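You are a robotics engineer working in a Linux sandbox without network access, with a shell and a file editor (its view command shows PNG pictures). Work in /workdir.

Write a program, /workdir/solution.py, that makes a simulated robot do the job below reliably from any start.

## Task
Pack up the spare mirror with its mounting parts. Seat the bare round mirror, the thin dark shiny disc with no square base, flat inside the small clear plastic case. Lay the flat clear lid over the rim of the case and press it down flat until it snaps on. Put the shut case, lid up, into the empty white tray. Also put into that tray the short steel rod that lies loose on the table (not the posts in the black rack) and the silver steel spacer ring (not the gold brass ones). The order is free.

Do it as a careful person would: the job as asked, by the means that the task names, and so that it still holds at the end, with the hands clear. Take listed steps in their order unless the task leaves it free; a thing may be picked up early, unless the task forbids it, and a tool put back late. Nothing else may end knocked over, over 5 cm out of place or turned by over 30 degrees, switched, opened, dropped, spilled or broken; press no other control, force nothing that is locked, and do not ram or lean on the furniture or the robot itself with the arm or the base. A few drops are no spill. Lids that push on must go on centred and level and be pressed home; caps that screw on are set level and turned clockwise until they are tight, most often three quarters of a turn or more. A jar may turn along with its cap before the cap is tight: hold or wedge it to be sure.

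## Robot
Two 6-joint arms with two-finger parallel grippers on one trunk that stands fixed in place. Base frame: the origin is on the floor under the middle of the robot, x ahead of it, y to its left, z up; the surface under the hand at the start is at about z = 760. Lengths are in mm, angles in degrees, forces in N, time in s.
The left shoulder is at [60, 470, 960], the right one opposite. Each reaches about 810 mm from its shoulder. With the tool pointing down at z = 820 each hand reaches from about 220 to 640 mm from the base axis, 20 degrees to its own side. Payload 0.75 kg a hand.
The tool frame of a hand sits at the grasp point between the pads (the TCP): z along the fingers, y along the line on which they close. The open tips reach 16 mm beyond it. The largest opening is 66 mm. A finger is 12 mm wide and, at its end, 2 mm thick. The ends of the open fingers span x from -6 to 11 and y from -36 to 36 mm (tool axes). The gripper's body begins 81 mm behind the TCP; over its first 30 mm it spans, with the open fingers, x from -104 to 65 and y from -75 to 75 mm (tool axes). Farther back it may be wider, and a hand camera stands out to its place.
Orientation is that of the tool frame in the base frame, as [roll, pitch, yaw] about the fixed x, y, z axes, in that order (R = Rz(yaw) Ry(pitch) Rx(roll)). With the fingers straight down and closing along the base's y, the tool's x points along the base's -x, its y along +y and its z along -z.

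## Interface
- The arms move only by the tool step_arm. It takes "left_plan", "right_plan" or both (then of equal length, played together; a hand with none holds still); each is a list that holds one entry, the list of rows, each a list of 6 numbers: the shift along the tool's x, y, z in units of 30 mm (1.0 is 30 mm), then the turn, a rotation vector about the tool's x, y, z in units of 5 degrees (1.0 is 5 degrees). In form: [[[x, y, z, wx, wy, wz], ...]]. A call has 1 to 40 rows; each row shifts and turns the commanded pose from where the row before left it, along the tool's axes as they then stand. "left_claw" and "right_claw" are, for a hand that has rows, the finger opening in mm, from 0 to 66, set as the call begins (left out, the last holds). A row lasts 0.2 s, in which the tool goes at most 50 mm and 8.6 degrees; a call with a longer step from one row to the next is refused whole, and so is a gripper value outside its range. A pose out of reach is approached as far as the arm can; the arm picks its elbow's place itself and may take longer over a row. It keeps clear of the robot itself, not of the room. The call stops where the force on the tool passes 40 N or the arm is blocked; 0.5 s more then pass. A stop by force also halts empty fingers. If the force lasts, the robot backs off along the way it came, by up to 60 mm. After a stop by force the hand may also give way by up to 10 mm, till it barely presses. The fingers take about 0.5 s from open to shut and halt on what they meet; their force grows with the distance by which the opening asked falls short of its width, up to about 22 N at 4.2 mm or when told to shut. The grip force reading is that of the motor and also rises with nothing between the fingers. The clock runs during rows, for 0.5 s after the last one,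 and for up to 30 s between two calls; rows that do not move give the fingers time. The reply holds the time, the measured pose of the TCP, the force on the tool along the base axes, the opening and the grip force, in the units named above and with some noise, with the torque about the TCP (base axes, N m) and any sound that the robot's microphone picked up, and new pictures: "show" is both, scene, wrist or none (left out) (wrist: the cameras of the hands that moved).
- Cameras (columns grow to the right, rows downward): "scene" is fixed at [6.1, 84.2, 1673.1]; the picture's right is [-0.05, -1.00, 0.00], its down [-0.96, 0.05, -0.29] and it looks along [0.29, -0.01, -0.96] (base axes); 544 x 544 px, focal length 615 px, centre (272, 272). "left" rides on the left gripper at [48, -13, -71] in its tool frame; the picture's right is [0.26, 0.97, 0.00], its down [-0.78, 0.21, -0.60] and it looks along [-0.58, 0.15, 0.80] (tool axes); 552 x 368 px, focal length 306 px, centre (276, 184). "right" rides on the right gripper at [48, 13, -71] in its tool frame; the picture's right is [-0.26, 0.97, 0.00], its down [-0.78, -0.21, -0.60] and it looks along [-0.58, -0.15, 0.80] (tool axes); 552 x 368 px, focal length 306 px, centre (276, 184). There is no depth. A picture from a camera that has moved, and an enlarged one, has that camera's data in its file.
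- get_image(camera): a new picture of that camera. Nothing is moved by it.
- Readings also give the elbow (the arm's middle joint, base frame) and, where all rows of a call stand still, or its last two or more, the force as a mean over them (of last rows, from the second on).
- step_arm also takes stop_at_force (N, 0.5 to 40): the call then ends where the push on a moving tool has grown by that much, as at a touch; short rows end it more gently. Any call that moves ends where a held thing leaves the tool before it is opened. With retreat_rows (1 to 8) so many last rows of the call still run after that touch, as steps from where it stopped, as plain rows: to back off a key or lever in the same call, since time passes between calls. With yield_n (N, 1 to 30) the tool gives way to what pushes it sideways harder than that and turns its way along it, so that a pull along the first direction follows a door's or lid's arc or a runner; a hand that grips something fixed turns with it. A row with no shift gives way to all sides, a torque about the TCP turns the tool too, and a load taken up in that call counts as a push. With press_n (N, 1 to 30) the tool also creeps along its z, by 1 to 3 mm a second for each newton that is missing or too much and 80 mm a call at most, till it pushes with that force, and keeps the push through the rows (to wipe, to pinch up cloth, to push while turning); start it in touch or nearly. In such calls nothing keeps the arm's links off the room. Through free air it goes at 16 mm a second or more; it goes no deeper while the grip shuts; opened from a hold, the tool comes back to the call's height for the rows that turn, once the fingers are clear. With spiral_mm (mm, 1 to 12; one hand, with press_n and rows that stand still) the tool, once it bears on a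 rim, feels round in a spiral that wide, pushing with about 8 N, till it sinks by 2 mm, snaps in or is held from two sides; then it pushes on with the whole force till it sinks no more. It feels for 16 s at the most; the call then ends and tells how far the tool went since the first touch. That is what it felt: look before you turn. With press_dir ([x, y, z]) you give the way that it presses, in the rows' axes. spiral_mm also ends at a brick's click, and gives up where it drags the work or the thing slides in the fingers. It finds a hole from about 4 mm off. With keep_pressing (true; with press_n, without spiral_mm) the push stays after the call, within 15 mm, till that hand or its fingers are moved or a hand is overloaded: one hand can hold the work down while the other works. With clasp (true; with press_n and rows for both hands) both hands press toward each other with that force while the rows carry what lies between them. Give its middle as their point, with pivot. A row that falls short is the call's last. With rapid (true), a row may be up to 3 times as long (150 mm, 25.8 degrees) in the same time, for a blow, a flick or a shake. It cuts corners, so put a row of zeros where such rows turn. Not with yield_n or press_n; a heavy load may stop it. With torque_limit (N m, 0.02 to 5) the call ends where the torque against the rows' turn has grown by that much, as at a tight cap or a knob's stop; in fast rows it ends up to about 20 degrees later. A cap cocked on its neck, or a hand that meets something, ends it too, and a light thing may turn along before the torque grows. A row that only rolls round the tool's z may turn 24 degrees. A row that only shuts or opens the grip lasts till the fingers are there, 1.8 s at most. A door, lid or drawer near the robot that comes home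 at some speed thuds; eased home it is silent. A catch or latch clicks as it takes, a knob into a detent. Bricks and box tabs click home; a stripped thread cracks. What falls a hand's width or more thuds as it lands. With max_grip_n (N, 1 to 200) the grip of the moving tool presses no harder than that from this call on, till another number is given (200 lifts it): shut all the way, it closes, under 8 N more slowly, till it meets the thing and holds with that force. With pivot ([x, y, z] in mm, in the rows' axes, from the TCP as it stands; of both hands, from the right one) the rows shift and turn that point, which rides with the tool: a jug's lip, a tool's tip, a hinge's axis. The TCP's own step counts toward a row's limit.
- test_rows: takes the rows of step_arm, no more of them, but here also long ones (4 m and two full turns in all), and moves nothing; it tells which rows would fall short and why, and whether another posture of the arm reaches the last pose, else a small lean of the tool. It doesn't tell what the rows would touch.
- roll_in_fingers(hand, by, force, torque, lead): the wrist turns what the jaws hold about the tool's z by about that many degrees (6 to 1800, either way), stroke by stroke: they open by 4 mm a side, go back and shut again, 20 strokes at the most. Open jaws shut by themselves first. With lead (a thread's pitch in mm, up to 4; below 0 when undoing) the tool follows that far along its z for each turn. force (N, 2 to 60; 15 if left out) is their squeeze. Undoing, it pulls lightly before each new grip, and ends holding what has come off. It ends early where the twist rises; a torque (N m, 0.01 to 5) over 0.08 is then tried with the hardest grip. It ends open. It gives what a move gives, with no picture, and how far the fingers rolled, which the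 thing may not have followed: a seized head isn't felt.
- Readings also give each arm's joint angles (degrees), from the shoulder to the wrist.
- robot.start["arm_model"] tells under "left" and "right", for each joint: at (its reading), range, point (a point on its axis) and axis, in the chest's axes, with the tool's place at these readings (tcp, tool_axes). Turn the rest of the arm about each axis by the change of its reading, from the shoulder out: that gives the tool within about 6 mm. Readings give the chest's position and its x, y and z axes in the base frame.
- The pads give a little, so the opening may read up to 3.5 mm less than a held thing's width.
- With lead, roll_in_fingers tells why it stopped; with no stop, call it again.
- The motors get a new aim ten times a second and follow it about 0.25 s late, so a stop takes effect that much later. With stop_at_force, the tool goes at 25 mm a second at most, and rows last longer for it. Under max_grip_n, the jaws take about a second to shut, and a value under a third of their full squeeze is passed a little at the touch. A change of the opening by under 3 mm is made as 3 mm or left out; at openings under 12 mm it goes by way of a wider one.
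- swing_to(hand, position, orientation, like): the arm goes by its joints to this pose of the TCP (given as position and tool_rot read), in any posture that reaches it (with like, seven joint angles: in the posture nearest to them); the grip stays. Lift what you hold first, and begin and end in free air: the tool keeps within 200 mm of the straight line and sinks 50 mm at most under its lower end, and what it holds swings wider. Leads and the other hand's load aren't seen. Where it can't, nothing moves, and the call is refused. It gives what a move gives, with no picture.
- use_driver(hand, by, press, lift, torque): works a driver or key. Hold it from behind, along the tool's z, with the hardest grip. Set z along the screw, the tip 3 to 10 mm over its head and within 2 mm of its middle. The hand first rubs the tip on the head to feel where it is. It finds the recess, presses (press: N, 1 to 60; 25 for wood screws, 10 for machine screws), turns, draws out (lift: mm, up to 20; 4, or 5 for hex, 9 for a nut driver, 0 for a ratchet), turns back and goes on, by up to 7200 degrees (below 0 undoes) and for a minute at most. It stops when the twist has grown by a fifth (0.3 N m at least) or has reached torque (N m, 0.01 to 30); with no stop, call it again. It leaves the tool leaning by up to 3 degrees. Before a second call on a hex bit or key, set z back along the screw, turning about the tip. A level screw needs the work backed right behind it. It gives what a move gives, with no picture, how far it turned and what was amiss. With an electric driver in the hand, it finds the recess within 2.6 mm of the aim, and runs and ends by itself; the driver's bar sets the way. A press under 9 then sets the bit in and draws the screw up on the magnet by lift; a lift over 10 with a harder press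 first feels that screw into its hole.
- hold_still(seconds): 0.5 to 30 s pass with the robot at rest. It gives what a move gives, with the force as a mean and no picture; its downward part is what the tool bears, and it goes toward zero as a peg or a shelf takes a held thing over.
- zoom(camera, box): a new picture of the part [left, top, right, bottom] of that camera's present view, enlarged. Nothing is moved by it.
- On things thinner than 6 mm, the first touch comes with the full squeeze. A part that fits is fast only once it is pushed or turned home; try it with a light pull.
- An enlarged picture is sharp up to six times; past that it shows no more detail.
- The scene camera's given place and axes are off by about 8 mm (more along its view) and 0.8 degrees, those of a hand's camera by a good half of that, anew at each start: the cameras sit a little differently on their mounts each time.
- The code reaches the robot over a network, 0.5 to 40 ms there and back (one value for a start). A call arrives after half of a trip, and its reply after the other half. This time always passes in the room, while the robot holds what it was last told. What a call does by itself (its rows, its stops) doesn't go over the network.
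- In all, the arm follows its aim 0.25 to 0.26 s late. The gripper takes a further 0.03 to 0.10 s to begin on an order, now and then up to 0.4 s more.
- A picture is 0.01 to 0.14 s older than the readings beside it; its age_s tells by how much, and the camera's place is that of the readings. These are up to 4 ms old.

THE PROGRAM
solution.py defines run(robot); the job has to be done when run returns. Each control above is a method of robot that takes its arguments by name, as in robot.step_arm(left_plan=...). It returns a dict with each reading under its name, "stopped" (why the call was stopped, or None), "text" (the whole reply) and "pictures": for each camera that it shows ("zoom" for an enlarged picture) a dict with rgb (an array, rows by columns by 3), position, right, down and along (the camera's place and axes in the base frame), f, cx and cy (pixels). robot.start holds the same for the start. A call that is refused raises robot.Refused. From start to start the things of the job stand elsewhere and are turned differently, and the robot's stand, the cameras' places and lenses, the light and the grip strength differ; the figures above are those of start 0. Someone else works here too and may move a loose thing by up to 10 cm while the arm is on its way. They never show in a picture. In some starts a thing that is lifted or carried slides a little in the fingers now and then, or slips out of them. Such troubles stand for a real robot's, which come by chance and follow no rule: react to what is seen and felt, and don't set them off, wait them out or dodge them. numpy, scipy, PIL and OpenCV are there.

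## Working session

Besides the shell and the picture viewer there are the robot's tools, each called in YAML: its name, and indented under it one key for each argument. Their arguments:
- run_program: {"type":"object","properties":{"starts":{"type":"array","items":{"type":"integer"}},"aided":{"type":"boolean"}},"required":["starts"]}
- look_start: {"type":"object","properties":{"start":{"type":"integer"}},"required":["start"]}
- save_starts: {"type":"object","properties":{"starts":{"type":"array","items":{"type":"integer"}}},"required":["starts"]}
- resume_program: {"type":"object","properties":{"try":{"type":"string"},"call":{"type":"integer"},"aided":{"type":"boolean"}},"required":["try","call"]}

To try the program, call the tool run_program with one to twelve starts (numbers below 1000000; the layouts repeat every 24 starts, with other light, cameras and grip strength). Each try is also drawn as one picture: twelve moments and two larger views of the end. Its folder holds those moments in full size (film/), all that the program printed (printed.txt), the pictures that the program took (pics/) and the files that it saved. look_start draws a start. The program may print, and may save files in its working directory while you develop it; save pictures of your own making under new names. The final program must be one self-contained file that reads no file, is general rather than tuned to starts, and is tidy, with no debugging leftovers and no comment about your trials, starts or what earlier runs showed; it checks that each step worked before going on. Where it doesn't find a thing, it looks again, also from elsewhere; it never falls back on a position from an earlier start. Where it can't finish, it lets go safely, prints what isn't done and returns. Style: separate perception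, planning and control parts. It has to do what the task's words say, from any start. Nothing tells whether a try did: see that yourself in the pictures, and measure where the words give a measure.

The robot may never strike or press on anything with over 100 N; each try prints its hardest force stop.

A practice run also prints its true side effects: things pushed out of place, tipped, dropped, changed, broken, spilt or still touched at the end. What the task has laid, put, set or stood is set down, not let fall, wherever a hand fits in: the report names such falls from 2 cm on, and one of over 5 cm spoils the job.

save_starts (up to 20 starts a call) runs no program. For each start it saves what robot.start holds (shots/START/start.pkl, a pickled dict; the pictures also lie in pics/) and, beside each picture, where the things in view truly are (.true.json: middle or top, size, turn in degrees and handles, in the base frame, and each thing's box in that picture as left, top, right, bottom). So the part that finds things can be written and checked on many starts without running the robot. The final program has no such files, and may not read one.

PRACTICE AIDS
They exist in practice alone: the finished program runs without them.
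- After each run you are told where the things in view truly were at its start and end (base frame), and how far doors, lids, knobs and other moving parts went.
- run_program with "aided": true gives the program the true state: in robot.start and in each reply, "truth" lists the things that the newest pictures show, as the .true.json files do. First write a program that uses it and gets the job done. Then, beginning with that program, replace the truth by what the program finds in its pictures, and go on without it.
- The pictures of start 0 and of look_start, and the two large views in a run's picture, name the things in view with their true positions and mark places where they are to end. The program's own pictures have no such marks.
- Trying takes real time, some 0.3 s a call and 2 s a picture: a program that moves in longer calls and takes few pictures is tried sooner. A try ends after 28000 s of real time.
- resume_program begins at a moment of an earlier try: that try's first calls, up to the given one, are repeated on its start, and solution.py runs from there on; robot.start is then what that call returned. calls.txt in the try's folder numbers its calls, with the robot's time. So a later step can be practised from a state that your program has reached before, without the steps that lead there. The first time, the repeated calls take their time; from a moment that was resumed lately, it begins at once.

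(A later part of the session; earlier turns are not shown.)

```bash
cd /workdir; cat src/p6_plan.py src/p7_arm.py
```

```text
# --------------------------------------------------------------------------------------
# Planning: which arm takes a thing, how, and where exactly it goes
# --------------------------------------------------------------------------------------

@dataclass(frozen=True)
class Grip:
    """How a kind of thing is held; always across its width."""
    tip: float  # height of the fingertips over its foot
    opening: float  # on the way down to it
    release: float  # on letting go
    force: float
    back: float = 0.0  # the hand stands back from the middle, so its camera sees both ends


GRIPS = {MIRROR: Grip(1.8, 42, 33, 15), SPACER: Grip(3.5, 42, 34, 15), ROD: Grip(3.0, 30, 22, 18),
         LID: Grip(2.4, 66, 64, 12, back=7), CASE: Grip(7.0, 66, 60, 14)}
LEANS = np.array([0, -8, 8, -16]) * DEG  # about the line on which the fingers close
LID_REST = 20.3  # the foot of a lid that lies on the case, over that of the case
CARRY = TABLE + 40  # underside of a carried thing: over all else, yet low in case it slips
STRAY = 100.0  # how far someone may have moved a thing
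SHARED = 562.0  # within this of both shoulders, either arm works with ease
EASY = 12.0  # a plan that costs more is worth a detour by way of the shared zone


@dataclass(frozen=True, eq=False)
class Plan:
    side: str
    grasp: np.ndarray  # the hand's pose in the thing's frame
    cost: float


def penalty(value, soft, hard, weight):
    """Nothing up to `soft`, rising to `weight` at `hard`, and infinite beyond."""
    share = np.maximum((value - soft) / (hard - soft), 0)
    return np.where(share > 1, np.inf, weight * share ** 2)


def spread(poses, points):
    return np.einsum("nij,pj->npi", poses[:, :3, :3], points) + poses[:, None, :3, 3]


def finger_points(opening):
    sections = np.array([finger_section(opening, side, height)
                         for side in (-1, 1) for height in range(0, 29, 4)])
    return np.concatenate([sections, (sections + np.roll(sections, 1, 1)) / 2]).reshape(-1, 3)


def clearance(points, obstacles):
    """How near each set of points comes to the things, or their walls, that reach up to it."""
    least = np.full(len(points), 50.0)
    for other in obstacles:
        gap, share = other.distance(points[..., :2]), (points[..., 2] - other.foot) / other.kind.height
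        if other.kind in WALL:
            gap = np.maximum(gap, -gap - WALL[other.kind] - TAPER[other.kind] * (1 - share))
        least = np.minimum(least, np.where(share < 1.1, gap, 50).min(1))
    return least


def is_in(thing, container):
    """True if a thing's whole footprint lies within the container."""
    return bool(container.distance(apply(thing.pose, footprint(thing.kind))[:, :2]).max() < 0)


def grasps(kind):
    """The ways to hold a thing: turned about the vertical, and leaning to gain reach."""
    grip = GRIPS[kind]
    turns = np.arange(0, 360, 15 if kind.round else 180) * DEG
    return np.array([pose(rot_z(turn), (0, 0, grip.tip + 4 * abs(lean)))
                     @ pose(rot([0, lean, 0]), (-grip.back, 0, 0))
                     for turn in turns for lean in LEANS])


class Planner:
    """Weighs hand poses and resting places by reach, view and room."""
    BODY = at_height(Grid((-62, -75), (108, 76), 24).points().reshape(-1, 2), 98)

    def __init__(self, errors, clutter, front):
        self.errors, self.front = errors, front
        self.chains = {side: error.chain for side, error in errors.items()}
        self.clutter = cKDTree(np.vstack([clutter, [(1e4, 0)]]))

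    def _crowding(self, points, reach):
        """The share of each set of points that is near things which are not of the job."""
        return np.mean(self.clutter.query(points[..., :2], distance_upper_bound=reach)[0] < reach, 1)

    def reaches(self, side, hand):
        """True if the arm can take up this pose down at the table."""
        joints = self.errors[side].joints_for(hand)
        return (joints is not None
                and apply(self.chains[side].forward(joints)[0], KNUCKLES)[:, 0].min() > TRUNK_FRONT)

    def _ranked(self, side, hands, costs, count):
        """The indices of the cheapest hand poses that the arm reaches."""
        order = np.argsort(costs, kind="stable")[:60]
        return list(itertools.islice(
            (k for k in order if np.isfinite(costs[k]) and self.reaches(side, hands[k])), count))

    def hand_cost(self, side, hands, opening, obstacles):
        chain = self.chains[side]
        wrist = spread(hands, chain.wrist[None])[:, 0] - chain.shoulder
        reach = np.linalg.norm(wrist, axis=1)
        roll = wrap(heading(hands) - np.arctan2(wrist[:, 1], wrist[:, 0]))
        cost = (penalty(reach, 528, 586, 14) + penalty(-reach, -260, -170, 8)
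                + penalty(np.abs(roll), 120 * DEG, 158 * DEG, 4)
                + penalty(np.abs(heading(hands)), 45 * DEG, 181 * DEG, 8)
                + penalty(TRUNK_FRONT - spread(hands, KNUCKLES)[..., 0].min(1), -16, 14, 10)
                + 300 * (1 - hands[:, 2, 2]))
        usable = np.isfinite(cost)
        fingers = spread(hands[usable], finger_points(opening))
        cost[usable] += (penalty(-clearance(fingers, obstacles), -12, -0.5, 8)
                         + 4 * self._crowding(fingers[:, ::9], 18)
                         + 10 * self._crowding(spread(hands[usable], self.BODY), 25))
        return cost

    def _table_cost(self, kind, poses, obstacles):
        """How badly these poses on the bare table suit a thing."""
        points = spread(poses, footprint(kind))
        cost = (penalty(-clearance(points, obstacles), -25, -3, 6) + 30 * self._crowding(points[:, ::5], 22)
                + penalty(self.front - points[..., 0].min(1), -40, -12, 4))
        for other in obstacles:
            cost[other.distance(poses[:, :2, 3]) < 0] = np.inf
        return cost

    def goals(self, kind, base, things):
        """Poses at which a thing could be set down on this base, and their costs.

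        With no base, they lie on the table where both arms reach.
        """
        turns = np.arange(0, 360, 15 if kind.round else 30 if base is None else 90) * DEG
        obstacles = [other for other in things.values() if other.kind not in riders(kind, things)]
        if base is None:
            frame, places = np.eye(4), at_height(Grid((230, -90), (400, 91), 15).points(), TABLE)
        elif kind is LID:
            seats = [pose(rot_z(turn), (0, 0, LID_REST)) for turn in (0, np.pi)]
            return things[CASE].pose @ seats, np.zeros(2)
        elif base is CASE:
            frame, places = things[CASE].pose, at_height([(0, 0)], FLOOR[CASE])
        else:
            along, across = ((28, 33), (0, 4)) if kind is CASE else ((24, 32, 40), (17, 23, 29))
            places = [(a * x, b * y) for x in along for y in across for a in (-1, 1) for b in (-1, 1)]
            frame, places = things[TRAY].pose, at_height(np.unique(places, axis=0), FLOOR[TRAY])
        poses = frame @ [pose(rot_z(turn), place) for place in places.reshape(-1, 3) for turn in turns]
        if base is None:
            cost = self._table_cost(kind, poses, obstacles)
            for chain in self.chains.values():
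                cost += penalty(np.linalg.norm(poses[:, :2, 3] - chain.shoulder[:2], axis=1), 510, SHARED - 8, 3)
        else:
            cost = penalty(-clearance(spread(poses, footprint(kind)), obstacles), -12, -3, 6)
        if base is TRAY:
            ends = (poses[:, :3, 3] - frame[:3, 3]) @ frame[:3, 0]
            for other in obstacles:
                if other.kind in (ROD, SPACER) and kind is not CASE and is_in(other, things[TRAY]):
                    cost += 4 * (ends * apply(inverse(frame), other.pose[:3, 3])[0] < 0)
        best = np.argsort(cost, kind="stable")[:500]
        best = best[np.isfinite(cost[best])]
        return poses[best], cost[best]

    def _best_place(self, side, kind, grasp, poses, cost, things):
        """The best of these poses for a thing that is held like this, and its whole cost."""
        ignored = riders(kind, things) + [CASE] * (kind is LID)
        obstacles = [other for other in things.values() if other.kind not in ignored]
        cost = cost + self.hand_cost(side, poses @ grasp, GRIPS[kind].release, obstacles)
        for k in self._ranked(side, poses @ grasp, cost, 1):
            return poses[k], float(cost[k])
        return None, np.inf

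    def best_goal(self, side, kind, grasp, base, things, near=None):
        """Where to set down a thing that is held like this; it rather keeps to the pose `near`."""
        poses, cost = self.goals(kind, base, things)
        if near is not None:
            cost = cost + np.minimum(np.linalg.norm(poses[:, :2, 3] - near[:2, 3], axis=1) / 4
                                     + np.abs(wrap(heading(poses) - heading(near))) / (8 * DEG), 2)
        return self._best_place(side, kind, grasp, poses, cost, things)[0]

    def transfer(self, kind, base, things, avoid=()):
        """The cheapest way to take a thing to this base; its cost is infinite if there is none.

        `avoid` lists hand poses that have been tried in vain.
        """
        thing, options = things[kind], grasps(kind)
        poses, goal_cost = self.goals(kind, base, things)
        obstacles = [other for other in things.values() if other.kind not in riders(kind, things)
                     and not (other.kind is CASE and kind is LID and thing.foot > TABLE + 10)]
        hands, best = thing.pose @ options, Plan("", np.eye(4), np.inf)
        for side in self.chains:
            costs = self.hand_cost(side, hands, GRIPS[kind].opening, obstacles)
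            for hand in avoid:
                costs += 2.5 * ((np.linalg.norm(hands[:, :2, 3] - hand[:2, 3], axis=1) < 25)
                                & (np.abs(wrap(heading(hands) - heading(hand))) < 40 * DEG))
            for lean in LEANS:
                hopeful = np.where((np.resize(LEANS, len(costs)) == lean) & (costs < best.cost), costs, np.inf)
                for k in self._ranked(side, hands, hopeful, 1 if kind.round else 2):
                    cost = costs[k] + self._best_place(side, kind, options[k], poses, goal_cost, things)[1]
                    if cost < best.cost:
                        best = Plan(side, options[k], cost)
        return best

    def refuge(self, side, load, grasp, things, astray):
        """A place on the table for a held thing, best out of the range of one that is `astray`."""
        kind = load.kind
        places = at_height(Grid((235, -300), (420, 330), 20).points().reshape(-1, 2), TABLE)
        poses = np.array([pose(rot_z(load.yaw + turn), place) for place in places for turn in (0, -0.6, 0.6)])
        cost = (self._table_cost(kind, poses, [things[other] for other in things if other not in riders(kind, things)])
                + np.linalg.norm(poses[:, :2, 3] - load.xy, axis=1) / 100)
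        if astray is not None:
            cost += np.maximum(STRAY + kind.length / 2 - astray.distance(poses[:, :2, 3]), 0) / 8
        return self._best_place(side, kind, grasp, poses, cost, things)[0]

    def standpoints(self, side, kind, goal, grasp, base, things, view, mount):
        """Poses for a held thing near its goal, from which the camera shows the base past it.

        `view` tells which part of the camera's picture the fingers and the thing leave free.
        """
        offsets = at_height(Grid((-144, -108), (49, 109), 12).points().reshape(-1, 2), 0)
        offsets = offsets @ rot_z(heading(goal @ grasp)).T
        poses = np.array([pose(goal[:3, :3], (*goal[:2, 3], CARRY) + offset) for offset in offsets])
        rim = box_wire(base.kind.length, base.kind.width, base.kind.height, 5, 3.0)
        lengthwise, rim = np.abs(rim[:, 1, 0] - rim[:, 0, 0]) > 0.1, apply(base.pose, rim.mean(1))
        merit = []
        for camera in poses @ grasp @ mount:
            shown = view.shows(view.project(rim, camera), 12) & view.shows(view.project(rim - (0, 0, 8), camera))
            sharpness = shown * (120 / np.linalg.norm(rim - camera[:3, 3], axis=1)) ** 2
            merit.append(min(sharpness[lengthwise].sum(), sharpness[~lengthwise].sum()))
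        below = spread(poses, footprint(kind)) * (1, 1, 0) + (0, 0, TABLE)
        cost = (40 / (np.array(merit) + 1) + np.linalg.norm(offsets, axis=1) / 80
                + self.hand_cost(side, poses @ grasp, kind.width, []) / 2
                + 30 * self._crowding(below[:, ::5], 22) + 8 * (below[..., 0].min(1) < self.front + 10))
        if kind is LID:  # what lies under it shows through and blurs its outline
            for other in things.values():
                cost += {LID: 0, CASE: 10}.get(other.kind, 3) * (other.distance(below[..., :2]).min(1) < 8)
        ranked = []
        while len(ranked) < 3 and np.isfinite(cost).any():
            ranked.append(poses[cost.argmin()])
            cost[np.linalg.norm(offsets - offsets[cost.argmin()], axis=1) < 30] = np.inf
        return ranked

    def lookout(self, place):
        """The side and the pose of a hand that looks over the table from this place, or None."""
        hands = np.array([pose(rot_z(turn), place) for turn in np.arange(-40, 41, 20) * DEG])
        costs = {side: self.hand_cost(side, hands, 66, []) + np.abs(heading(hands)) for side in self.chains}
        side = min(costs, key=lambda side: costs[side].min())
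        return (side, hands[costs[side].argmin()]) if np.isfinite(costs[side]).any() else None

    def is_shared(self, thing):
        """True if both arms work on this thing with ease."""
        return all(np.linalg.norm(thing.xy - chain.shoulder[:2]) < SHARED for chain in self.chains.values())


def riders(kind, things):
    """The kinds of the things that move along with this one, itself included."""
    if kind not in FLOOR or kind not in things:
        return [kind]
    base = things[kind]
    return [other.kind for other in things.values()
            if other is base or (other.foot > base.foot + 1 and base.distance(other.xy) < 0)]


# --------------------------------------------------------------------------------------
# Control: one arm
# --------------------------------------------------------------------------------------

STILL = [0.0] * 6


class Arm:
    """Moves a hand to true poses, against the joints' friction and the readings' errors."""
    FRICTION = DEG * np.array([0.13, 1.2, 0.38, 0.13, 0.22, 0.24])  # a joint trails its aim by this
    STIFFNESS = 1000 * np.array([300, 300, 550, 70, 70, 70])  # N mm for each radian that it gives

    def __init__(self, robot, side):
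        self.robot, self.side = robot, side
        self.chain = Chain(robot.start, side)
        self.error = PoseError(self.chain)
        self.mount = None  # the camera's pose in the hand's frame
        self.held = None  # what the fingers hold, in the hand's frame
        self.slack = np.zeros(6)  # how far each joint's aim leads it now
        self.strain = np.zeros(6)  # and how much farther, where the last move was held up
        self.snapped = False  # whether a snap has been heard since the last grip
        self._read(robot.start)

    def _read(self, reply):
        side = self.side
        turn = Rotation.from_euler("xyz", reply[f"{side}_tool_rot"], degrees=True).as_matrix()
        self.reading = pose(turn, reply[f"{side}_position"]) @ HAND_IN_TOOL
        rough = DEG * np.array(reply[f"{side}_joint angles"])[self.chain.used]
        fine = self.chain.solve(self.reading, rough)
        self.joints = rough if fine is None else fine
        self.opening, self.force = reply[f"{side}_width"], np.array(reply[f"{side}_force"])

    def _step(self, rows, opening=None, **options):
        if opening is not None:
            options[f"{self.side}_claw"] = float(np.clip(opening, 0, 66))
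        try:
            reply = self.robot.step_arm(**{f"{self.side}_plan": [rows]}, **options)
        except self.robot.Refused as refusal:
            raise Trouble(f"the {self.side} arm refused a move: {refusal}") from refusal
        self._read(reply)
        self.snapped |= "snap" in str(reply.get("heard"))
        return reply

    @property
    def pose(self):
        """Where the hand truly is, as far as is known."""
        return nudged(self.reading, self.error.twist(self.joints))

    @property
    def load(self):
        """The held thing, in the base frame."""
        return Thing(self.held.kind, self.pose @ self.held.pose)

    def is_holding(self):
        """True if the fingers stand at the width of what they are to hold."""
        return self.held is not None and -4.5 < self.opening - self.held.kind.width < 2.5

    def _line(self, start, end, speed):
        """Joint angles along a straight line of the hand, eased at both ends."""
        a, b = self.chain.forward(start)[0], self.chain.forward(end)[0]
        shift = b[:3, 3] - a[:3, 3]
        size = max(np.linalg.norm(shift) / speed, np.abs(end - start).max() / (7 * DEG))
        errors = self.error.twist(start)[:3], self.error.twist(end)[:3]
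        path = []
        for share in (1 - np.cos(np.linspace(0, np.pi, int(1.6 * size) + 3)[1:])) / 2:
            rough = start + share * (end - start)
            bow = (1 - share) * errors[0] + share * errors[1] - self.error.twist(rough)[:3]
            turn = self.chain.forward(rough)[0][:3, :3]
            fine = self.chain.solve(pose(turn, a[:3, 3] + share * shift + bow), rough)
            path.append(fine if fine is not None and self.chain.allows(fine) else rough)
        return path

    def _led(self, path):
        """Aims that lead each joint along the path by its friction, and the last directions."""
        lead, turned, anchor = self.slack, np.zeros(6), path[0]
        aims = [path[0] + lead]
        for before, after in zip(path, path[1:]):
            moving = np.abs(after - anchor) > 0.03 * DEG
            turned = np.where(moving, np.sign(after - anchor), turned)
            anchor = np.where(moving, after, anchor)
            lead = np.where(moving, turned * self.FRICTION, lead)
            if np.abs(before + lead - aims[-1]).max() > 0.5 * DEG:
                aims.append(before + lead)
            aims.append(after + lead)
        return aims, turned

    def _rows(self, aims):
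        """Rows that take the commanded pose through these aims."""
        tools = [self.chain.forward(aim)[0] @ inverse(HAND_IN_TOOL) for aim in aims]
        rows = []
        for start, end in zip(tools, tools[1:]):
            whole = twist_between(start, end)
            count = 1 + int(max(np.linalg.norm(whole[:3]) / 46, np.linalg.norm(whole[3:]) / (8.2 * DEG)))
            for k in range(count):
                step = inverse(nudged(start, whole * k / count)) @ nudged(start, whole * (k + 1) / count)
                rows.append(np.r_[step[:3, 3] / 30, rotvec(step[:3, :3]) / (5 * DEG)].tolist())
        return rows

    def move(self, *targets, speed=35.0, opening=None):
        """Goes in straight lines through these poses, at up to `speed` mm a row."""
        path = [self.joints]
        for target in targets:
            joints = self.error.joints_for(target)
            if joints is None:
                raise Trouble(f"the {self.side} arm cannot reach {target[:3, 3].round()}")
            path += self._line(path[-1], joints, speed)
        aims, turned = self._led(path)
        rows = self._rows(aims)
        for first in range(0, len(rows), 40):
            stopped = self._step(rows[first:first + 40], opening)["stopped"]
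            if stopped:
                self.slack = np.zeros(6)
                raise Trouble(f"the {self.side} arm was stopped: {stopped}")
        slack = np.clip(aims[-1] - self.joints, -self.FRICTION, self.FRICTION)
        self.strain = aims[-1] - self.joints - slack
        went = (turned != 0) & (np.abs(self.joints - path[0]) > 0.03 * DEG)
        self.slack = slack + 0.7 * went * (turned * self.FRICTION - slack)

    def lower(self, target):
        """Goes down to a pose in short steps, until it is there or rests on something."""
        pushes = []
        for level in (4.5, 4.5, 2, 2, 0, 0, 0, 0):
            off = self.pose[:3, 3] - target[:3, 3]
            if off[2] < level + 0.6 and np.linalg.norm(off[:2]) < (1.3 if level else 2):
                continue
            height = np.clip(off[2], 0, level)
            self.move(raised(target, height), speed=5)
            pushes.append(self.force[2])
            lag = self.pose[2, 3] - target[2, 3] - height
            if lag > 0.7 and pushes[-1] > np.clip(pushes[0], 3, 15) + 7:
                aim = self.joints + self.slack
                self._step(self._rows([aim + self.strain, aim]))
                self.strain = np.zeros(6)
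                return
        if np.linalg.norm(self.pose[:3, 3] - target[:3, 3]) > 5:
            raise Trouble(f"the {self.side} hand does not get down to {target[:3, 3].round()}")

    def rise(self, height, speed=15):
        """Goes straight up until the fingertips are about this high."""
        for _ in range(3):
            if self.pose[2, 3] < height - 5:
                self.move(raised(self.pose, height - self.pose[2, 3]), speed=speed)

    def open(self, opening):
        self._step([STILL] * 3, opening)
        self.held = None

    def grip(self, force):
        self._step([STILL] * 6, 0, max_grip_n=force)
        self.snapped = False

    def press(self, forces):
        """Presses straight down with these forces in turn until something snaps; then eases off.

        The joints give unequally, so each is led by its own share of the load. Else the hand
        would also push outward.
        """
        rest, levers = self.joints, -self.chain.forward(self.joints)[1][2]
        lead = np.where(np.abs(levers) > 50, np.sign(levers) * self.FRICTION, self.slack)
        aims = [rest + self.slack + self.strain]
        for force in forces:
            aims.append(rest + lead + force * levers / self.STIFFNESS)
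            stopped = self._step(self._rows(aims[-2:]) + [STILL])["stopped"]
            if stopped or self.snapped:
                break
        self._step([STILL] if stopped else self._rows([aims[-1], (aims[-1] + rest) / 2, rest]))
        self.slack = self.strain = np.zeros(6)

    def look(self, board):
        """A picture of the hand camera, which also tells where the hand truly is.

        Returns None until the camera has seen its own fingers and the table's holes.
        """
        view = View(self._step([STILL], show="wrist")["pictures"][self.side])
        if self.mount is None:
            self.mount = find_mount(view, inverse(self.reading) @ view.pose, self.opening)
        if self.mount is None:
            return None
        view.pose = self.pose @ self.mount
        mask_fingers(view, self.mount, self.opening)
        if board.locate(view, min(14, 2 + self.error.doubt(self.joints))):
            self.error.add(self.joints, view.pose @ inverse(self.mount))
            view.pose = self.pose @ self.mount
        return view if self.error.fixes else None
```

```bash
cd /workdir; cat src/p0_head.py src/p1_view.py src/p2_board.py; cat exp/dev.py exp/drop.py exp/firm.py
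```

```text
"""Pack the spare mirror in its case and put case, rod and spacer ring into the tray.

Lengths are in mm and angles in radians unless a name or comment says otherwise.
"""
import itertools
from dataclasses import dataclass, replace

import cv2
import numpy as np
from scipy import ndimage
from scipy.spatial import cKDTree
from scipy.spatial.transform import Rotation

TABLE = 760.0
HOLE_PITCH = 25.0
TILE = 290.0  # stretch of table in one enlargement
DEG = np.pi / 180


# --------------------------------------------------------------------------------------
# Geometry
# --------------------------------------------------------------------------------------

def rot(vector):
    return Rotation.from_rotvec(vector).as_matrix()


def rotvec(matrix):
    return Rotation.from_matrix(matrix).as_rotvec()


def rot_z(angle):
    c, s = np.cos(angle), np.sin(angle)
    return np.array([[c, -s, 0], [s, c, 0], [0, 0, 1.0]])


def pose(rotation, position):
    out = np.eye(4)
    out[:3, :3], out[:3, 3] = rotation, position
    return out


def inverse(p):
    return pose(p[:3, :3].T, -p[:3, :3].T @ p[:3, 3])


def apply(p, points):
    return np.asarray(points, float) @ p[:3, :3].T + p[:3, 3]


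def nudged(p, twist):
    """The pose shifted by twist[:3] and turned in place by twist[3:], both in outer axes."""
    return pose(rot(twist[3:]) @ p[:3, :3], p[:3, 3] + twist[:3])


def twist_between(a, b):
    return np.r_[b[:3, 3] - a[:3, 3], rotvec(b[:3, :3] @ a[:3, :3].T)]


def heading(p):
    return np.arctan2(p[..., 1, 0], p[..., 0, 0])


def raised(p, height):
    return nudged(p, np.array([0, 0, height, 0, 0, 0.0]))


def wrap(angle, period=2 * np.pi):
    return (angle + period / 2) % period - period / 2


def at_height(xy, z):
    xy = np.asarray(xy, float)
    return np.concatenate([xy, np.full(xy.shape[:-1] + (1,), float(z))], -1)


class Trouble(Exception):
    """A step did not work out as planned."""


# --------------------------------------------------------------------------------------
# Perception: pictures and the hole grid of the table
# --------------------------------------------------------------------------------------

class View:
    """A picture with its camera. `pose` has the picture's right, down and along as axes."""

    def __init__(self, picture):
        axes = np.column_stack([picture["right"], picture["down"], picture["along"]])
        self.pose = pose(Rotation.from_matrix(axes).as_matrix(), picture["position"])
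        self.f = float(picture["f"])
        self.centre = np.array([picture["cx"], picture["cy"]]) - 0.5
        self.rgb = np.asarray(picture["rgb"], np.float32)
        self.tone = np.log(self.rgb + 25)
        self.valid = np.ones(self.rgb.shape[:2], np.uint8)

    @property
    def eye(self):
        return self.pose[:3, 3]

    def project(self, points, camera=None):
        local = apply(inverse(self.pose if camera is None else camera), points)
        return self.centre + self.f * local[..., :2] / np.maximum(local[..., 2:], 1.0)

    def on_plane(self, pixels, z, camera=None):
        camera = self.pose if camera is None else camera
        rays = at_height((np.asarray(pixels, float) - self.centre) / self.f, 1) @ camera[:3, :3].T
        return camera[:2, 3] + rays[..., :2] * (z - camera[2, 3]) / np.minimum(rays[..., 2:], -1e-3)

    def pixels_per_mm(self, point):
        return self.f / np.maximum((np.asarray(point) - self.eye) @ self.pose[:3, 2], 1.0)

    def shows(self, pixels, margin=2):
        rows, cols = self.valid.shape
        u, v = np.rint(pixels[..., 0]).astype(int), np.rint(pixels[..., 1]).astype(int)
        inside = (u >= margin) & (v >= margin) & (u < cols - margin) & (v < rows - margin)
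        return inside & (self.valid[np.clip(v, 0, rows - 1), np.clip(u, 0, cols - 1)] > 0)

    def flatten(self, grid, z):
        """The picture as seen from straight above on the level z, and where it is valid."""
        pixels = self.project(at_height(grid.points(), z)).astype(np.float32)
        image = cv2.remap(self.rgb, pixels, None, cv2.INTER_LINEAR, borderMode=cv2.BORDER_REPLICATE)
        return image, self.shows(pixels)


class Grid:
    """A raster over the table: rows run along x, columns along y."""

    def __init__(self, low, high, step):
        self.low, self.step = np.array(low, float), step
        self.shape = tuple(np.ceil((np.array(high) - self.low) / step).astype(int))

    def points(self):
        return self.place(np.moveaxis(np.indices(self.shape), 0, -1))

    def place(self, index):
        return self.low + self.step * np.asarray(index, float)

    def index(self, xy):
        return (np.asarray(xy, float) - self.low) / self.step


def blur(image, sigma):
    return cv2.GaussianBlur(image, (0, 0), sigma)


def disc(radius):
    size = 2 * int(round(radius)) + 1
    return cv2.getStructuringElement(cv2.MORPH_ELLIPSE, (size, size))


def find_holes(view, grid):
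    """Pixels and looks (small patches) of the tapped holes that a view shows on the grid."""
    image, valid = view.flatten(grid, TABLE)
    grey = blur(np.log(image[..., :2].mean(2) + 8), 0.7 / grid.step)
    bright = cv2.morphologyEx(grey, cv2.MORPH_CLOSE, disc(7 / grid.step))
    depth = bright - grey
    smooth = blur(depth, 1.5 / grid.step)
    reach = int(round(6 / grid.step))
    usable = cv2.erode(valid.astype(np.uint8), disc(reach + 1), borderValue=0) > 0
    peaks = (smooth == cv2.dilate(smooth, disc(9 / grid.step))) & (smooth > 0.18)
    offsets = np.moveaxis(np.indices((2 * reach + 1,) * 2), 0, -1) - reach
    places = []
    for i, j in np.argwhere(peaks & usable & (bright > np.log(40))):
        patch = depth[i - reach:i + reach + 1, j - reach:j + reach + 1]
        weight = np.maximum(patch - 0.55 * smooth[i, j], 0)
        middle = np.tensordot(weight, offsets, 2) / weight.sum()
        area = np.count_nonzero(weight) * grid.step ** 2
        if area < 85 and np.abs(middle).max() * grid.step < 2:
            places.append(grid.place(middle + (i, j)))
    places = np.reshape(places, (-1, 2))
    around = Grid((-4.5, -4.5), (4.6, 4.6), 1.5).points().reshape(-1, 2)
    looks = ndimage.map_coordinates(depth, grid.index(places[:, None] + around).T, order=1).T
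    return view.project(at_height(places, TABLE)), looks / (looks.mean(1, keepdims=True) + 0.15)


def photograph(robot, places, camera=None):
    """A scene view that is pieced together from enlargements over these places of the table."""
    whole = robot.get_image(camera="scene")["pictures"]["scene"]
    view = View(whole)
    view.pose = view.pose if camera is None else camera
    rows, cols = view.valid.shape
    points = at_height(places, TABLE + 10)
    side = int(min(rows, cols, TILE * np.median(view.pixels_per_mm(points))))
    scale = cols / side
    rgb = cv2.resize(view.rgb, None, fx=scale, fy=scale, interpolation=cv2.INTER_CUBIC)
    centre = scale * np.array([whole["cx"], whole["cy"]])
    pixels = view.project(points)
    pixels = pixels[view.shows(pixels, 4)]
    corners = np.stack(np.meshgrid(np.linspace(0, cols - side, 40), np.linspace(0, rows - side, 40)),
                       -1).reshape(-1, 2).astype(int)
    while len(pixels):
        spare = side / 2 - 2 - np.abs(pixels - corners[:, None] - side / 2).max(2)
        outermost = np.linalg.norm(pixels - pixels.mean(0), axis=1).argmax()
        gain = ((spare >= 0) * (1 + 0.01 * np.sqrt(np.abs(spare)))).sum(1)
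        best = (gain * (spare[:, outermost] >= 0)).argmax()
        left, top = (int(x) for x in corners[best])
        tile = robot.zoom(camera="scene", box=[left, top, left + side, top + side])["pictures"]["zoom"]
        ratio = scale * whole["f"] / tile["f"]
        shift = centre - 0.5 - ratio * (np.array([tile["cx"], tile["cy"]]) - 0.5)
        matrix, size = np.column_stack([ratio * np.eye(2), shift]), rgb.shape[1::-1]
        inner = np.pad(np.ones(np.subtract(tile["rgb"].shape[:2], 10), np.float32), 5)
        share = blur(cv2.warpAffine(inner, matrix, size), 1.5)[..., None]
        rgb += share * (cv2.warpAffine(np.float32(tile["rgb"]), matrix, size, flags=cv2.INTER_CUBIC,
                                       borderMode=cv2.BORDER_REPLICATE) - rgb)
        pixels = pixels[(spare[best] < 0) & (np.arange(len(pixels)) != outermost)]
    sharp = View({**whole, "rgb": np.clip(rgb, 0, 255), "f": scale * whole["f"],
                  "cx": centre[0], "cy": centre[1]})
    sharp.pose = view.pose
    return sharp


def gauss_newton(residuals, start, steps, rounds=3):
    """Least squares with numeric derivatives. Returns the solution and its covariance."""
    x = np.array(start, float)
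    for _ in range(rounds):
        r = residuals(x)
        jac = np.column_stack([(residuals(x + d) - r) / d.sum() for d in np.diag(steps)])
        cov = np.linalg.inv(jac.T @ jac)
        x -= cov @ (jac.T @ r)
    return x, cov


TWIST_STEPS = np.r_[[1e-2] * 3, [1e-4] * 3]


class Board:
    """The table's hole grid, mapped by the scene camera; it locates the hand cameras."""

    def __init__(self, views, grid):
        """Maps the holes, and corrects the given views, which all share one camera."""
        found = [find_holes(view, grid) for view in views]
        seen = np.vstack([view.on_plane(pixels, TABLE) for view, (pixels, _) in zip(views, found)])
        looks = np.vstack([look for _, look in found])
        if len(seen) < 40:
            raise Trouble("the scene camera does not show the table's holes")
        links = seen[cKDTree(seen).query_pairs(1.1 * HOLE_PITCH, output_type="ndarray")]
        links = (links[:, 0] - links[:, 1]) @ [1, 1j]
        turn = np.angle((links[np.abs(links) > 0.9 * HOLE_PITCH] ** 4).sum()) / 4
        self.axes, self.origin = HOLE_PITCH * rot_z(turn)[:2, :2], np.zeros(2)
        self.holes, self.no_look = {}, np.full(looks.shape[1], np.nan)
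        middle = np.median(seen, 0)
        self.origin = self._phase(seen[np.linalg.norm(seen - middle, axis=1) < 90])
        first, pixels = views[0], views[0].project(at_height(seen, TABLE))
        camera, good, _ = self._fit(first, pixels, first.pose, middle, (90, 160, 260, 700, 700))
        drift = (first.on_plane(pixels[good], TABLE, camera) - seen[good]).mean(0)
        shift = 0.3 * drift + 0.7 * (camera[:2, 3] - first.eye[:2])
        self.origin = self.origin - shift
        self.scene_pose = nudged(camera, np.r_[-shift, 0, 0, 0, 0])
        places = first.on_plane(pixels[good], TABLE, self.scene_pose)
        for view in views:
            view.pose = self.scene_pose
        groups = {}
        for node, place, look in zip(self._nodes(places), places, looks[good]):
            groups.setdefault(tuple(node), []).append([*place, *look])
        self.holes = {node: np.mean(group, 0) for node, group in groups.items()}
        self.front = np.percentile(places[:, 0], 2) - HOLE_PITCH / 2  # the table's near edge

    def _lattice(self, places):
        return (places - self.origin) @ self.axes / HOLE_PITCH ** 2

    def _nodes(self, places):
        return np.rint(self._lattice(places)).astype(int)

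    def _phase(self, places):
        """The common offset of these places from the grid."""
        turns = np.exp(2j * np.pi * self._lattice(places)).sum(0)
        return self.axes @ (np.angle(turns) / (2 * np.pi))

    def _mapped(self, places):
        """Place and look of the hole nearest to each place; the look is NaN if unmapped."""
        return np.array([self.holes[node] if node in self.holes
                         else np.r_[self.origin + self.axes @ node, self.no_look]
                         for node in map(tuple, self._nodes(places))])

    def _fit(self, view, pixels, camera, seed, radii):
        """Fits the camera to the holes, growing outward from the seed."""
        start, good, spread = camera, np.zeros(len(pixels), bool), np.full(6, np.inf)
        prior = np.r_[[8.0] * 3, [4 * DEG] * 3]
        twist = np.zeros(6)
        for k, radius in enumerate(radii):
            places = view.on_plane(pixels, TABLE, camera)
            mapped = self._mapped(places)
            miss = np.linalg.norm(places - mapped[:, :2], axis=1)
            last = k >= len(radii) - 2
            good = (np.linalg.norm(places - seed, axis=1) < radius) & (miss < (3 if last else 6))
            if good.sum() < 3:
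                break
            slant = np.linalg.norm(at_height(places, TABLE) - camera[:3, 3], axis=1)
            sigma = np.hypot(np.where(np.isnan(mapped[:, 2]), 0.9, 0.25),
                             0.3 * slant ** 2 / (view.f * (camera[2, 3] - TABLE)))
            sigma = np.hypot(sigma, miss * (0.6 if last else 0.3))[good, None]

            def residuals(x):
                seen = view.on_plane(pixels[good], TABLE, nudged(start, x))
                return np.r_[((seen - mapped[good, :2]) / sigma).ravel(), x / prior]

            twist, cov = gauss_newton(residuals, twist, TWIST_STEPS, 2)
            camera, spread = nudged(start, twist), np.sqrt(np.diag(cov))
        return camera, good, spread

    def locate(self, view, doubt):
        """Corrects a hand view's pose, whose place is good to about `doubt`. True on success."""
        ahead = view.pose[:2, 2] / np.linalg.norm(view.pose[:2, 2])
        height = view.eye[2] - TABLE
        middle, half = view.eye[:2] + 0.9 * height * ahead, 60 + 1.1 * height
        pixels, looks = find_holes(view, Grid(middle - half, middle + half, 0.75))
        if len(pixels) < 8:
            return False
        seen = view.on_plane(pixels, TABLE)
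        fits = []
        for forward, side in ((0.4, 0), (0.9, 0), (0.3, -0.5), (0.3, 0.5)):
            spot = view.eye[:2] + height * (forward * ahead + side * ahead[::-1] * (-1, 1))
            near = seen[np.argsort(np.linalg.norm(seen - spot, axis=1))[:9]]
            camera = nudged(view.pose, np.r_[-self._phase(near), 0, 0, 0, 0])
            fits.append(self._fit(view, pixels, camera, near.mean(0), (50, 80, 120, 200, 400)))
            if fits[-1][1].mean() > 0.75:
                break
        camera, good, _ = max(fits, key=lambda fit: fit[1].sum())
        if good.sum() < max(8, 0.4 * len(good)):
            return False
        camera = self._right_cell(view, pixels[good], looks[good], camera, doubt)
        camera, good, spread = self._fit(view, pixels, camera, middle, (400, 400, 400))
        twist = twist_between(view.pose, camera)
        if (good.sum() < 8 or spread[3:].max() > 0.6 * DEG or np.linalg.norm(twist[3:]) > 12 * DEG
                or np.linalg.norm(twist[:3]) > 4 * doubt):
            return False
        view.pose = camera
        return True

    def _right_cell(self, view, pixels, looks, camera, doubt):
        """Of the poses that differ by whole pitches, the one whose holes look as mapped."""
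        places = view.on_plane(pixels, TABLE, camera)
        best, best_score = camera, -np.inf
        for cell in itertools.product((-2, -1, 0, 1, 2), repeat=2):
            shift = self.axes @ cell
            mapped = self._mapped(places + shift)[:, 2:]
            known = ~np.isnan(mapped[:, 0])
            score = -0.5 * np.sum((camera[:2, 3] + shift - view.eye[:2]) ** 2) / doubt ** 2
            if known.sum() >= 8:
                a, b = (x[known] - x[known].mean(0) for x in (mapped, looks))
                likeness = np.corrcoef(a.ravel(), b.ravel())[0, 1]
                score += min(known.sum(), 40) * max(likeness, 0) ** 2
            if score > best_score:
                best, best_score = nudged(camera, np.r_[shift, 0, 0, 0, 0]), score
        return best

    def open_share(self, places):
        """The share of these places at which the scene camera saw bare table."""
        places = places[places[:, 0] > self.front]
        return np.sum(~np.isnan(self._mapped(places)[:, 2])) / len(places) if len(places) else 0.0


# ---- DEV recorder ----
import pickle, time, traceback
_LOG, _VIEWS, _TRACE = [], [], []
_run = run
np.set_printoptions(precision=1, suppress=True, linewidth=200)
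def _say(*a): _TRACE.append(f'#{len(_LOG)} ' + ' '.join(str(x) for x in a))
_print = print
def print(*a, **k): _say('!!', *a); _print(f'#{len(_LOG)}', *a, **k)
def _ps(p): return f'({p[0,3]:.1f},{p[1,3]:.1f},{p[2,3]:.1f} y{heading(p)/DEG:.1f} t{np.arccos(min(1,p[2,2]))/DEG:.1f})'
class _Rec:
    def __init__(s, r): s._r = r; s.start = r.start; s.Refused = r.Refused
    def __getattr__(s, n):
        def f(**k):
            r = getattr(s._r, n)(**k)
            d = {a: b for a, b in r.items() if a != 'pictures'}
            d['pictures'] = {c: {a: b for a, b in p.items() if a != 'rgb'} for c, p in r.get('pictures', {}).items()}
            _LOG.append((n, k, d))
            if n == 'step_arm':
                h = 'left' if 'left_plan' in k else 'right'
                extra = {a: b for a, b in r.items() if a not in ('t', 'text', 'pictures', 'truth', 'stops so far') and not a.startswith(('left', 'right', 'chest')) and b}
                if extra or _PRESSING: _say('  ', extra, k.get('press_n', ''), 'F', r[h + '_force'], 'p', r[h + '_position'])
            return r
        return f
def _wrap(cls, name, after):
    old = getattr(cls, name)
    def new(self, *a, **k):
        before = dict(getattr(self, 'things', {}))
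        out = old(self, *a, **k); after(self, out, before, *a); return out
    setattr(cls, name, new)
def _after_glance(j, ok, before, arm, kind, *a):
    t, o = j.things[kind], before[kind]
    _say(f'  {arm.side[0]} sees {kind.name}:', f'{_ps(t.pose)} {"kept" if t is o else "moved"} {np.linalg.norm(t.xy-o.xy):.1f} s{t.support:.2f} v{t.shown:.2f}' if ok else 'NO', 'hand', _ps(arm.pose), '' if arm.located else 'UNLOCATED')
    _VIEWS[-1].update(kind=kind.name, ok=ok, thing=t.pose, before=o.pose)
def _after_look(arm, v, before, board):
    arm.located = bool(arm.error.fixes) and arm.error.fixes[-1][0] is arm.joints
    if v is None: _say('look failed', arm.mount is None)
    _VIEWS.append(dict(call=len(_LOG), side=arm.side, pose=v and v.pose, mount=arm.mount, opening=arm.opening, located=arm.located, held0=arm.held and arm.held.pose,
                       load=arm.held and (arm.held.kind.name, arm.load.pose)))
def _after_jlook(j, v, before, arm):
    if arm.held is not None:
        _VIEWS[-1].update(load=(arm.held.kind.name, arm.load.pose))
        _say('  held', arm.held.kind.name, _ps(arm.held.pose), f'w{arm.opening:.1f}', '' if arm.located else 'UNLOCATED')
def _after_spot(j, ok, b, kind, edges, *a):
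    _say(f'  spot {kind.name}:', f'{_ps(j.things[kind].pose)} s{j.things[kind].support:.2f}' if ok else 'NO')
    _SPOTS.append(dict(call=len(_LOG), kind=kind.name, ok=ok, thing=ok and j.things[kind].pose, pose=edges.view.pose))
_SPOTS = []
_wrap(Job, 'glance', _after_glance)
_wrap(Job, 'look', _after_jlook)
_wrap(Arm, 'look', _after_look)
_wrap(Job, 'spot', _after_spot)
_wrap(Job, 'plan', lambda j, p, b, kind, base: _say(f'PLAN {kind.name} -> {base and base.name} {p.side} cost {p.cost:.1f}'))
_wrap(Job, 'lifts_case', lambda j, o, b, arm: _say('  lifts_case', o))
_wrap(Arm, 'grip', lambda a, o, b, f: _say(f'  grip w{a.opening:.1f}'))
_PRESSING, _press = [], Arm.press
def _new_press(a, forces):
    _PRESSING.append(1)
    try: _press(a, forces)
    finally: _PRESSING.clear()
Arm.press = _new_press
_MOVES, _move0 = [], Arm.move
def _move(a, *t, **k):
    p0 = a.pose
    _move0(a, *t, **k)
    _MOVES.append(dict(call=len(_LOG), side=a.side, start=p0, target=t[-1], end=a.pose, held=a.held and a.held.kind.name))
Arm.move, _lower = _move, Arm.lower
def _new_lower(a, T):
    steps = []
    a.move = lambda *t, **k: (_move(a, *t, **k), steps.append(f'{t[-1][2,3]-T[2,3]:.0f}>{a.pose[2,3]-T[2,3]:.1f}/{a.force[2]:.0f}N'))
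    try: _lower(a, T)
    finally: del a.move
    _say('  lowered', *steps, 'off', twist_between(T, a.pose) / np.r_[1, 1, 1, DEG, DEG, DEG])
Arm.lower = _new_lower
def _spy(name):
    old = globals()[name]
    def new(thing, view):
        out = old(thing, view); _say(f'  {name} {thing.kind.name}', out)
        if 'kind' not in _VIEWS[-1] or thing.kind is CASE: _VIEWS[-1].update(kind=thing.kind.name, ok=out == (name != 'is_gone'), thing=thing.pose, before=thing.pose)
        return out
    globals()[name] = new
_spy('is_gone'); _spy('is_just_there')
def run(robot):
    try: _run(_Rec(robot))
    except Exception: print(traceback.format_exc())
    _print('calls', len(_LOG), 'pics', sum(len(l[2]['pictures']) for l in _LOG), 'cpu', round(time.process_time()))
    st = {a: b for a, b in robot.start.items() if a != 'pictures'}
    pickle.dump(dict(start=st, log=_LOG, views=_VIEWS, spots=_SPOTS, moves=_MOVES), open('log.pkl', 'wb'))
    open('trace.txt', 'w').write('\n'.join(_TRACE) + '\n')
def _after_through(j, ok, before, arm):
    t, o = j.things[CASE], before[CASE]
    _say('  through lid', ok, _ps(t.pose), f'moved {np.linalg.norm(t.xy-o.xy):.1f} s{t.support:.2f}')
    _VIEWS[-1].update(kind='case', ok=ok, thing=t.pose, before=o.pose)
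_wrap(Job, 'sight_through_lid', _after_through)
# ---- DEV: every kind falls once on its way
_DROPPED = set()
_lu = Job.line_up
def _lu2(j, arm, base):
    kind = arm.held.kind
    if kind not in _DROPPED:
        _DROPPED.add(kind)
        rng = np.random.default_rng(int(abs(j.robot.start['right_position'][0] * 1000 + j.robot.start['left_force'][0] * 10)) + KINDS.index(kind))
        f = rng.uniform(0.2, 1.0)
        goal = j.goal(arm, base)
        mid = nudged(arm.load.pose, twist_between(arm.load.pose, goal) * f)
        j.carry(arm, mid)
        print(f'DROP {kind.name} at {f:.2f} {arm.load.xy.round()} goal {goal[:2, 3].round()}')
        arm._step([STILL] * 4, min(66, kind.width + 12))
        raise Trouble('dropped')
    return _lu(j, arm, base)
Job.line_up = _lu2
# ---- DEV: skip the gentle push, and do not hear the snap on odd tries
_p2 = Arm.press
def _p3(a, forces):
    forces = list(forces)
    if len(forces) > 4: return
    _p2(a, forces)
Arm.press = _p3
_pl = Job.press_lid
_DEAF = []
def _pl2(j, arm):
    sight = j.sight
    j.sight = lambda *a: None
    try: _pl(j, arm)
    finally: del j.sight
    _say('snapped', j.shut)
    j.shut = False
    j.sight(arm, LID)
Job.press_lid = _pl2
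```

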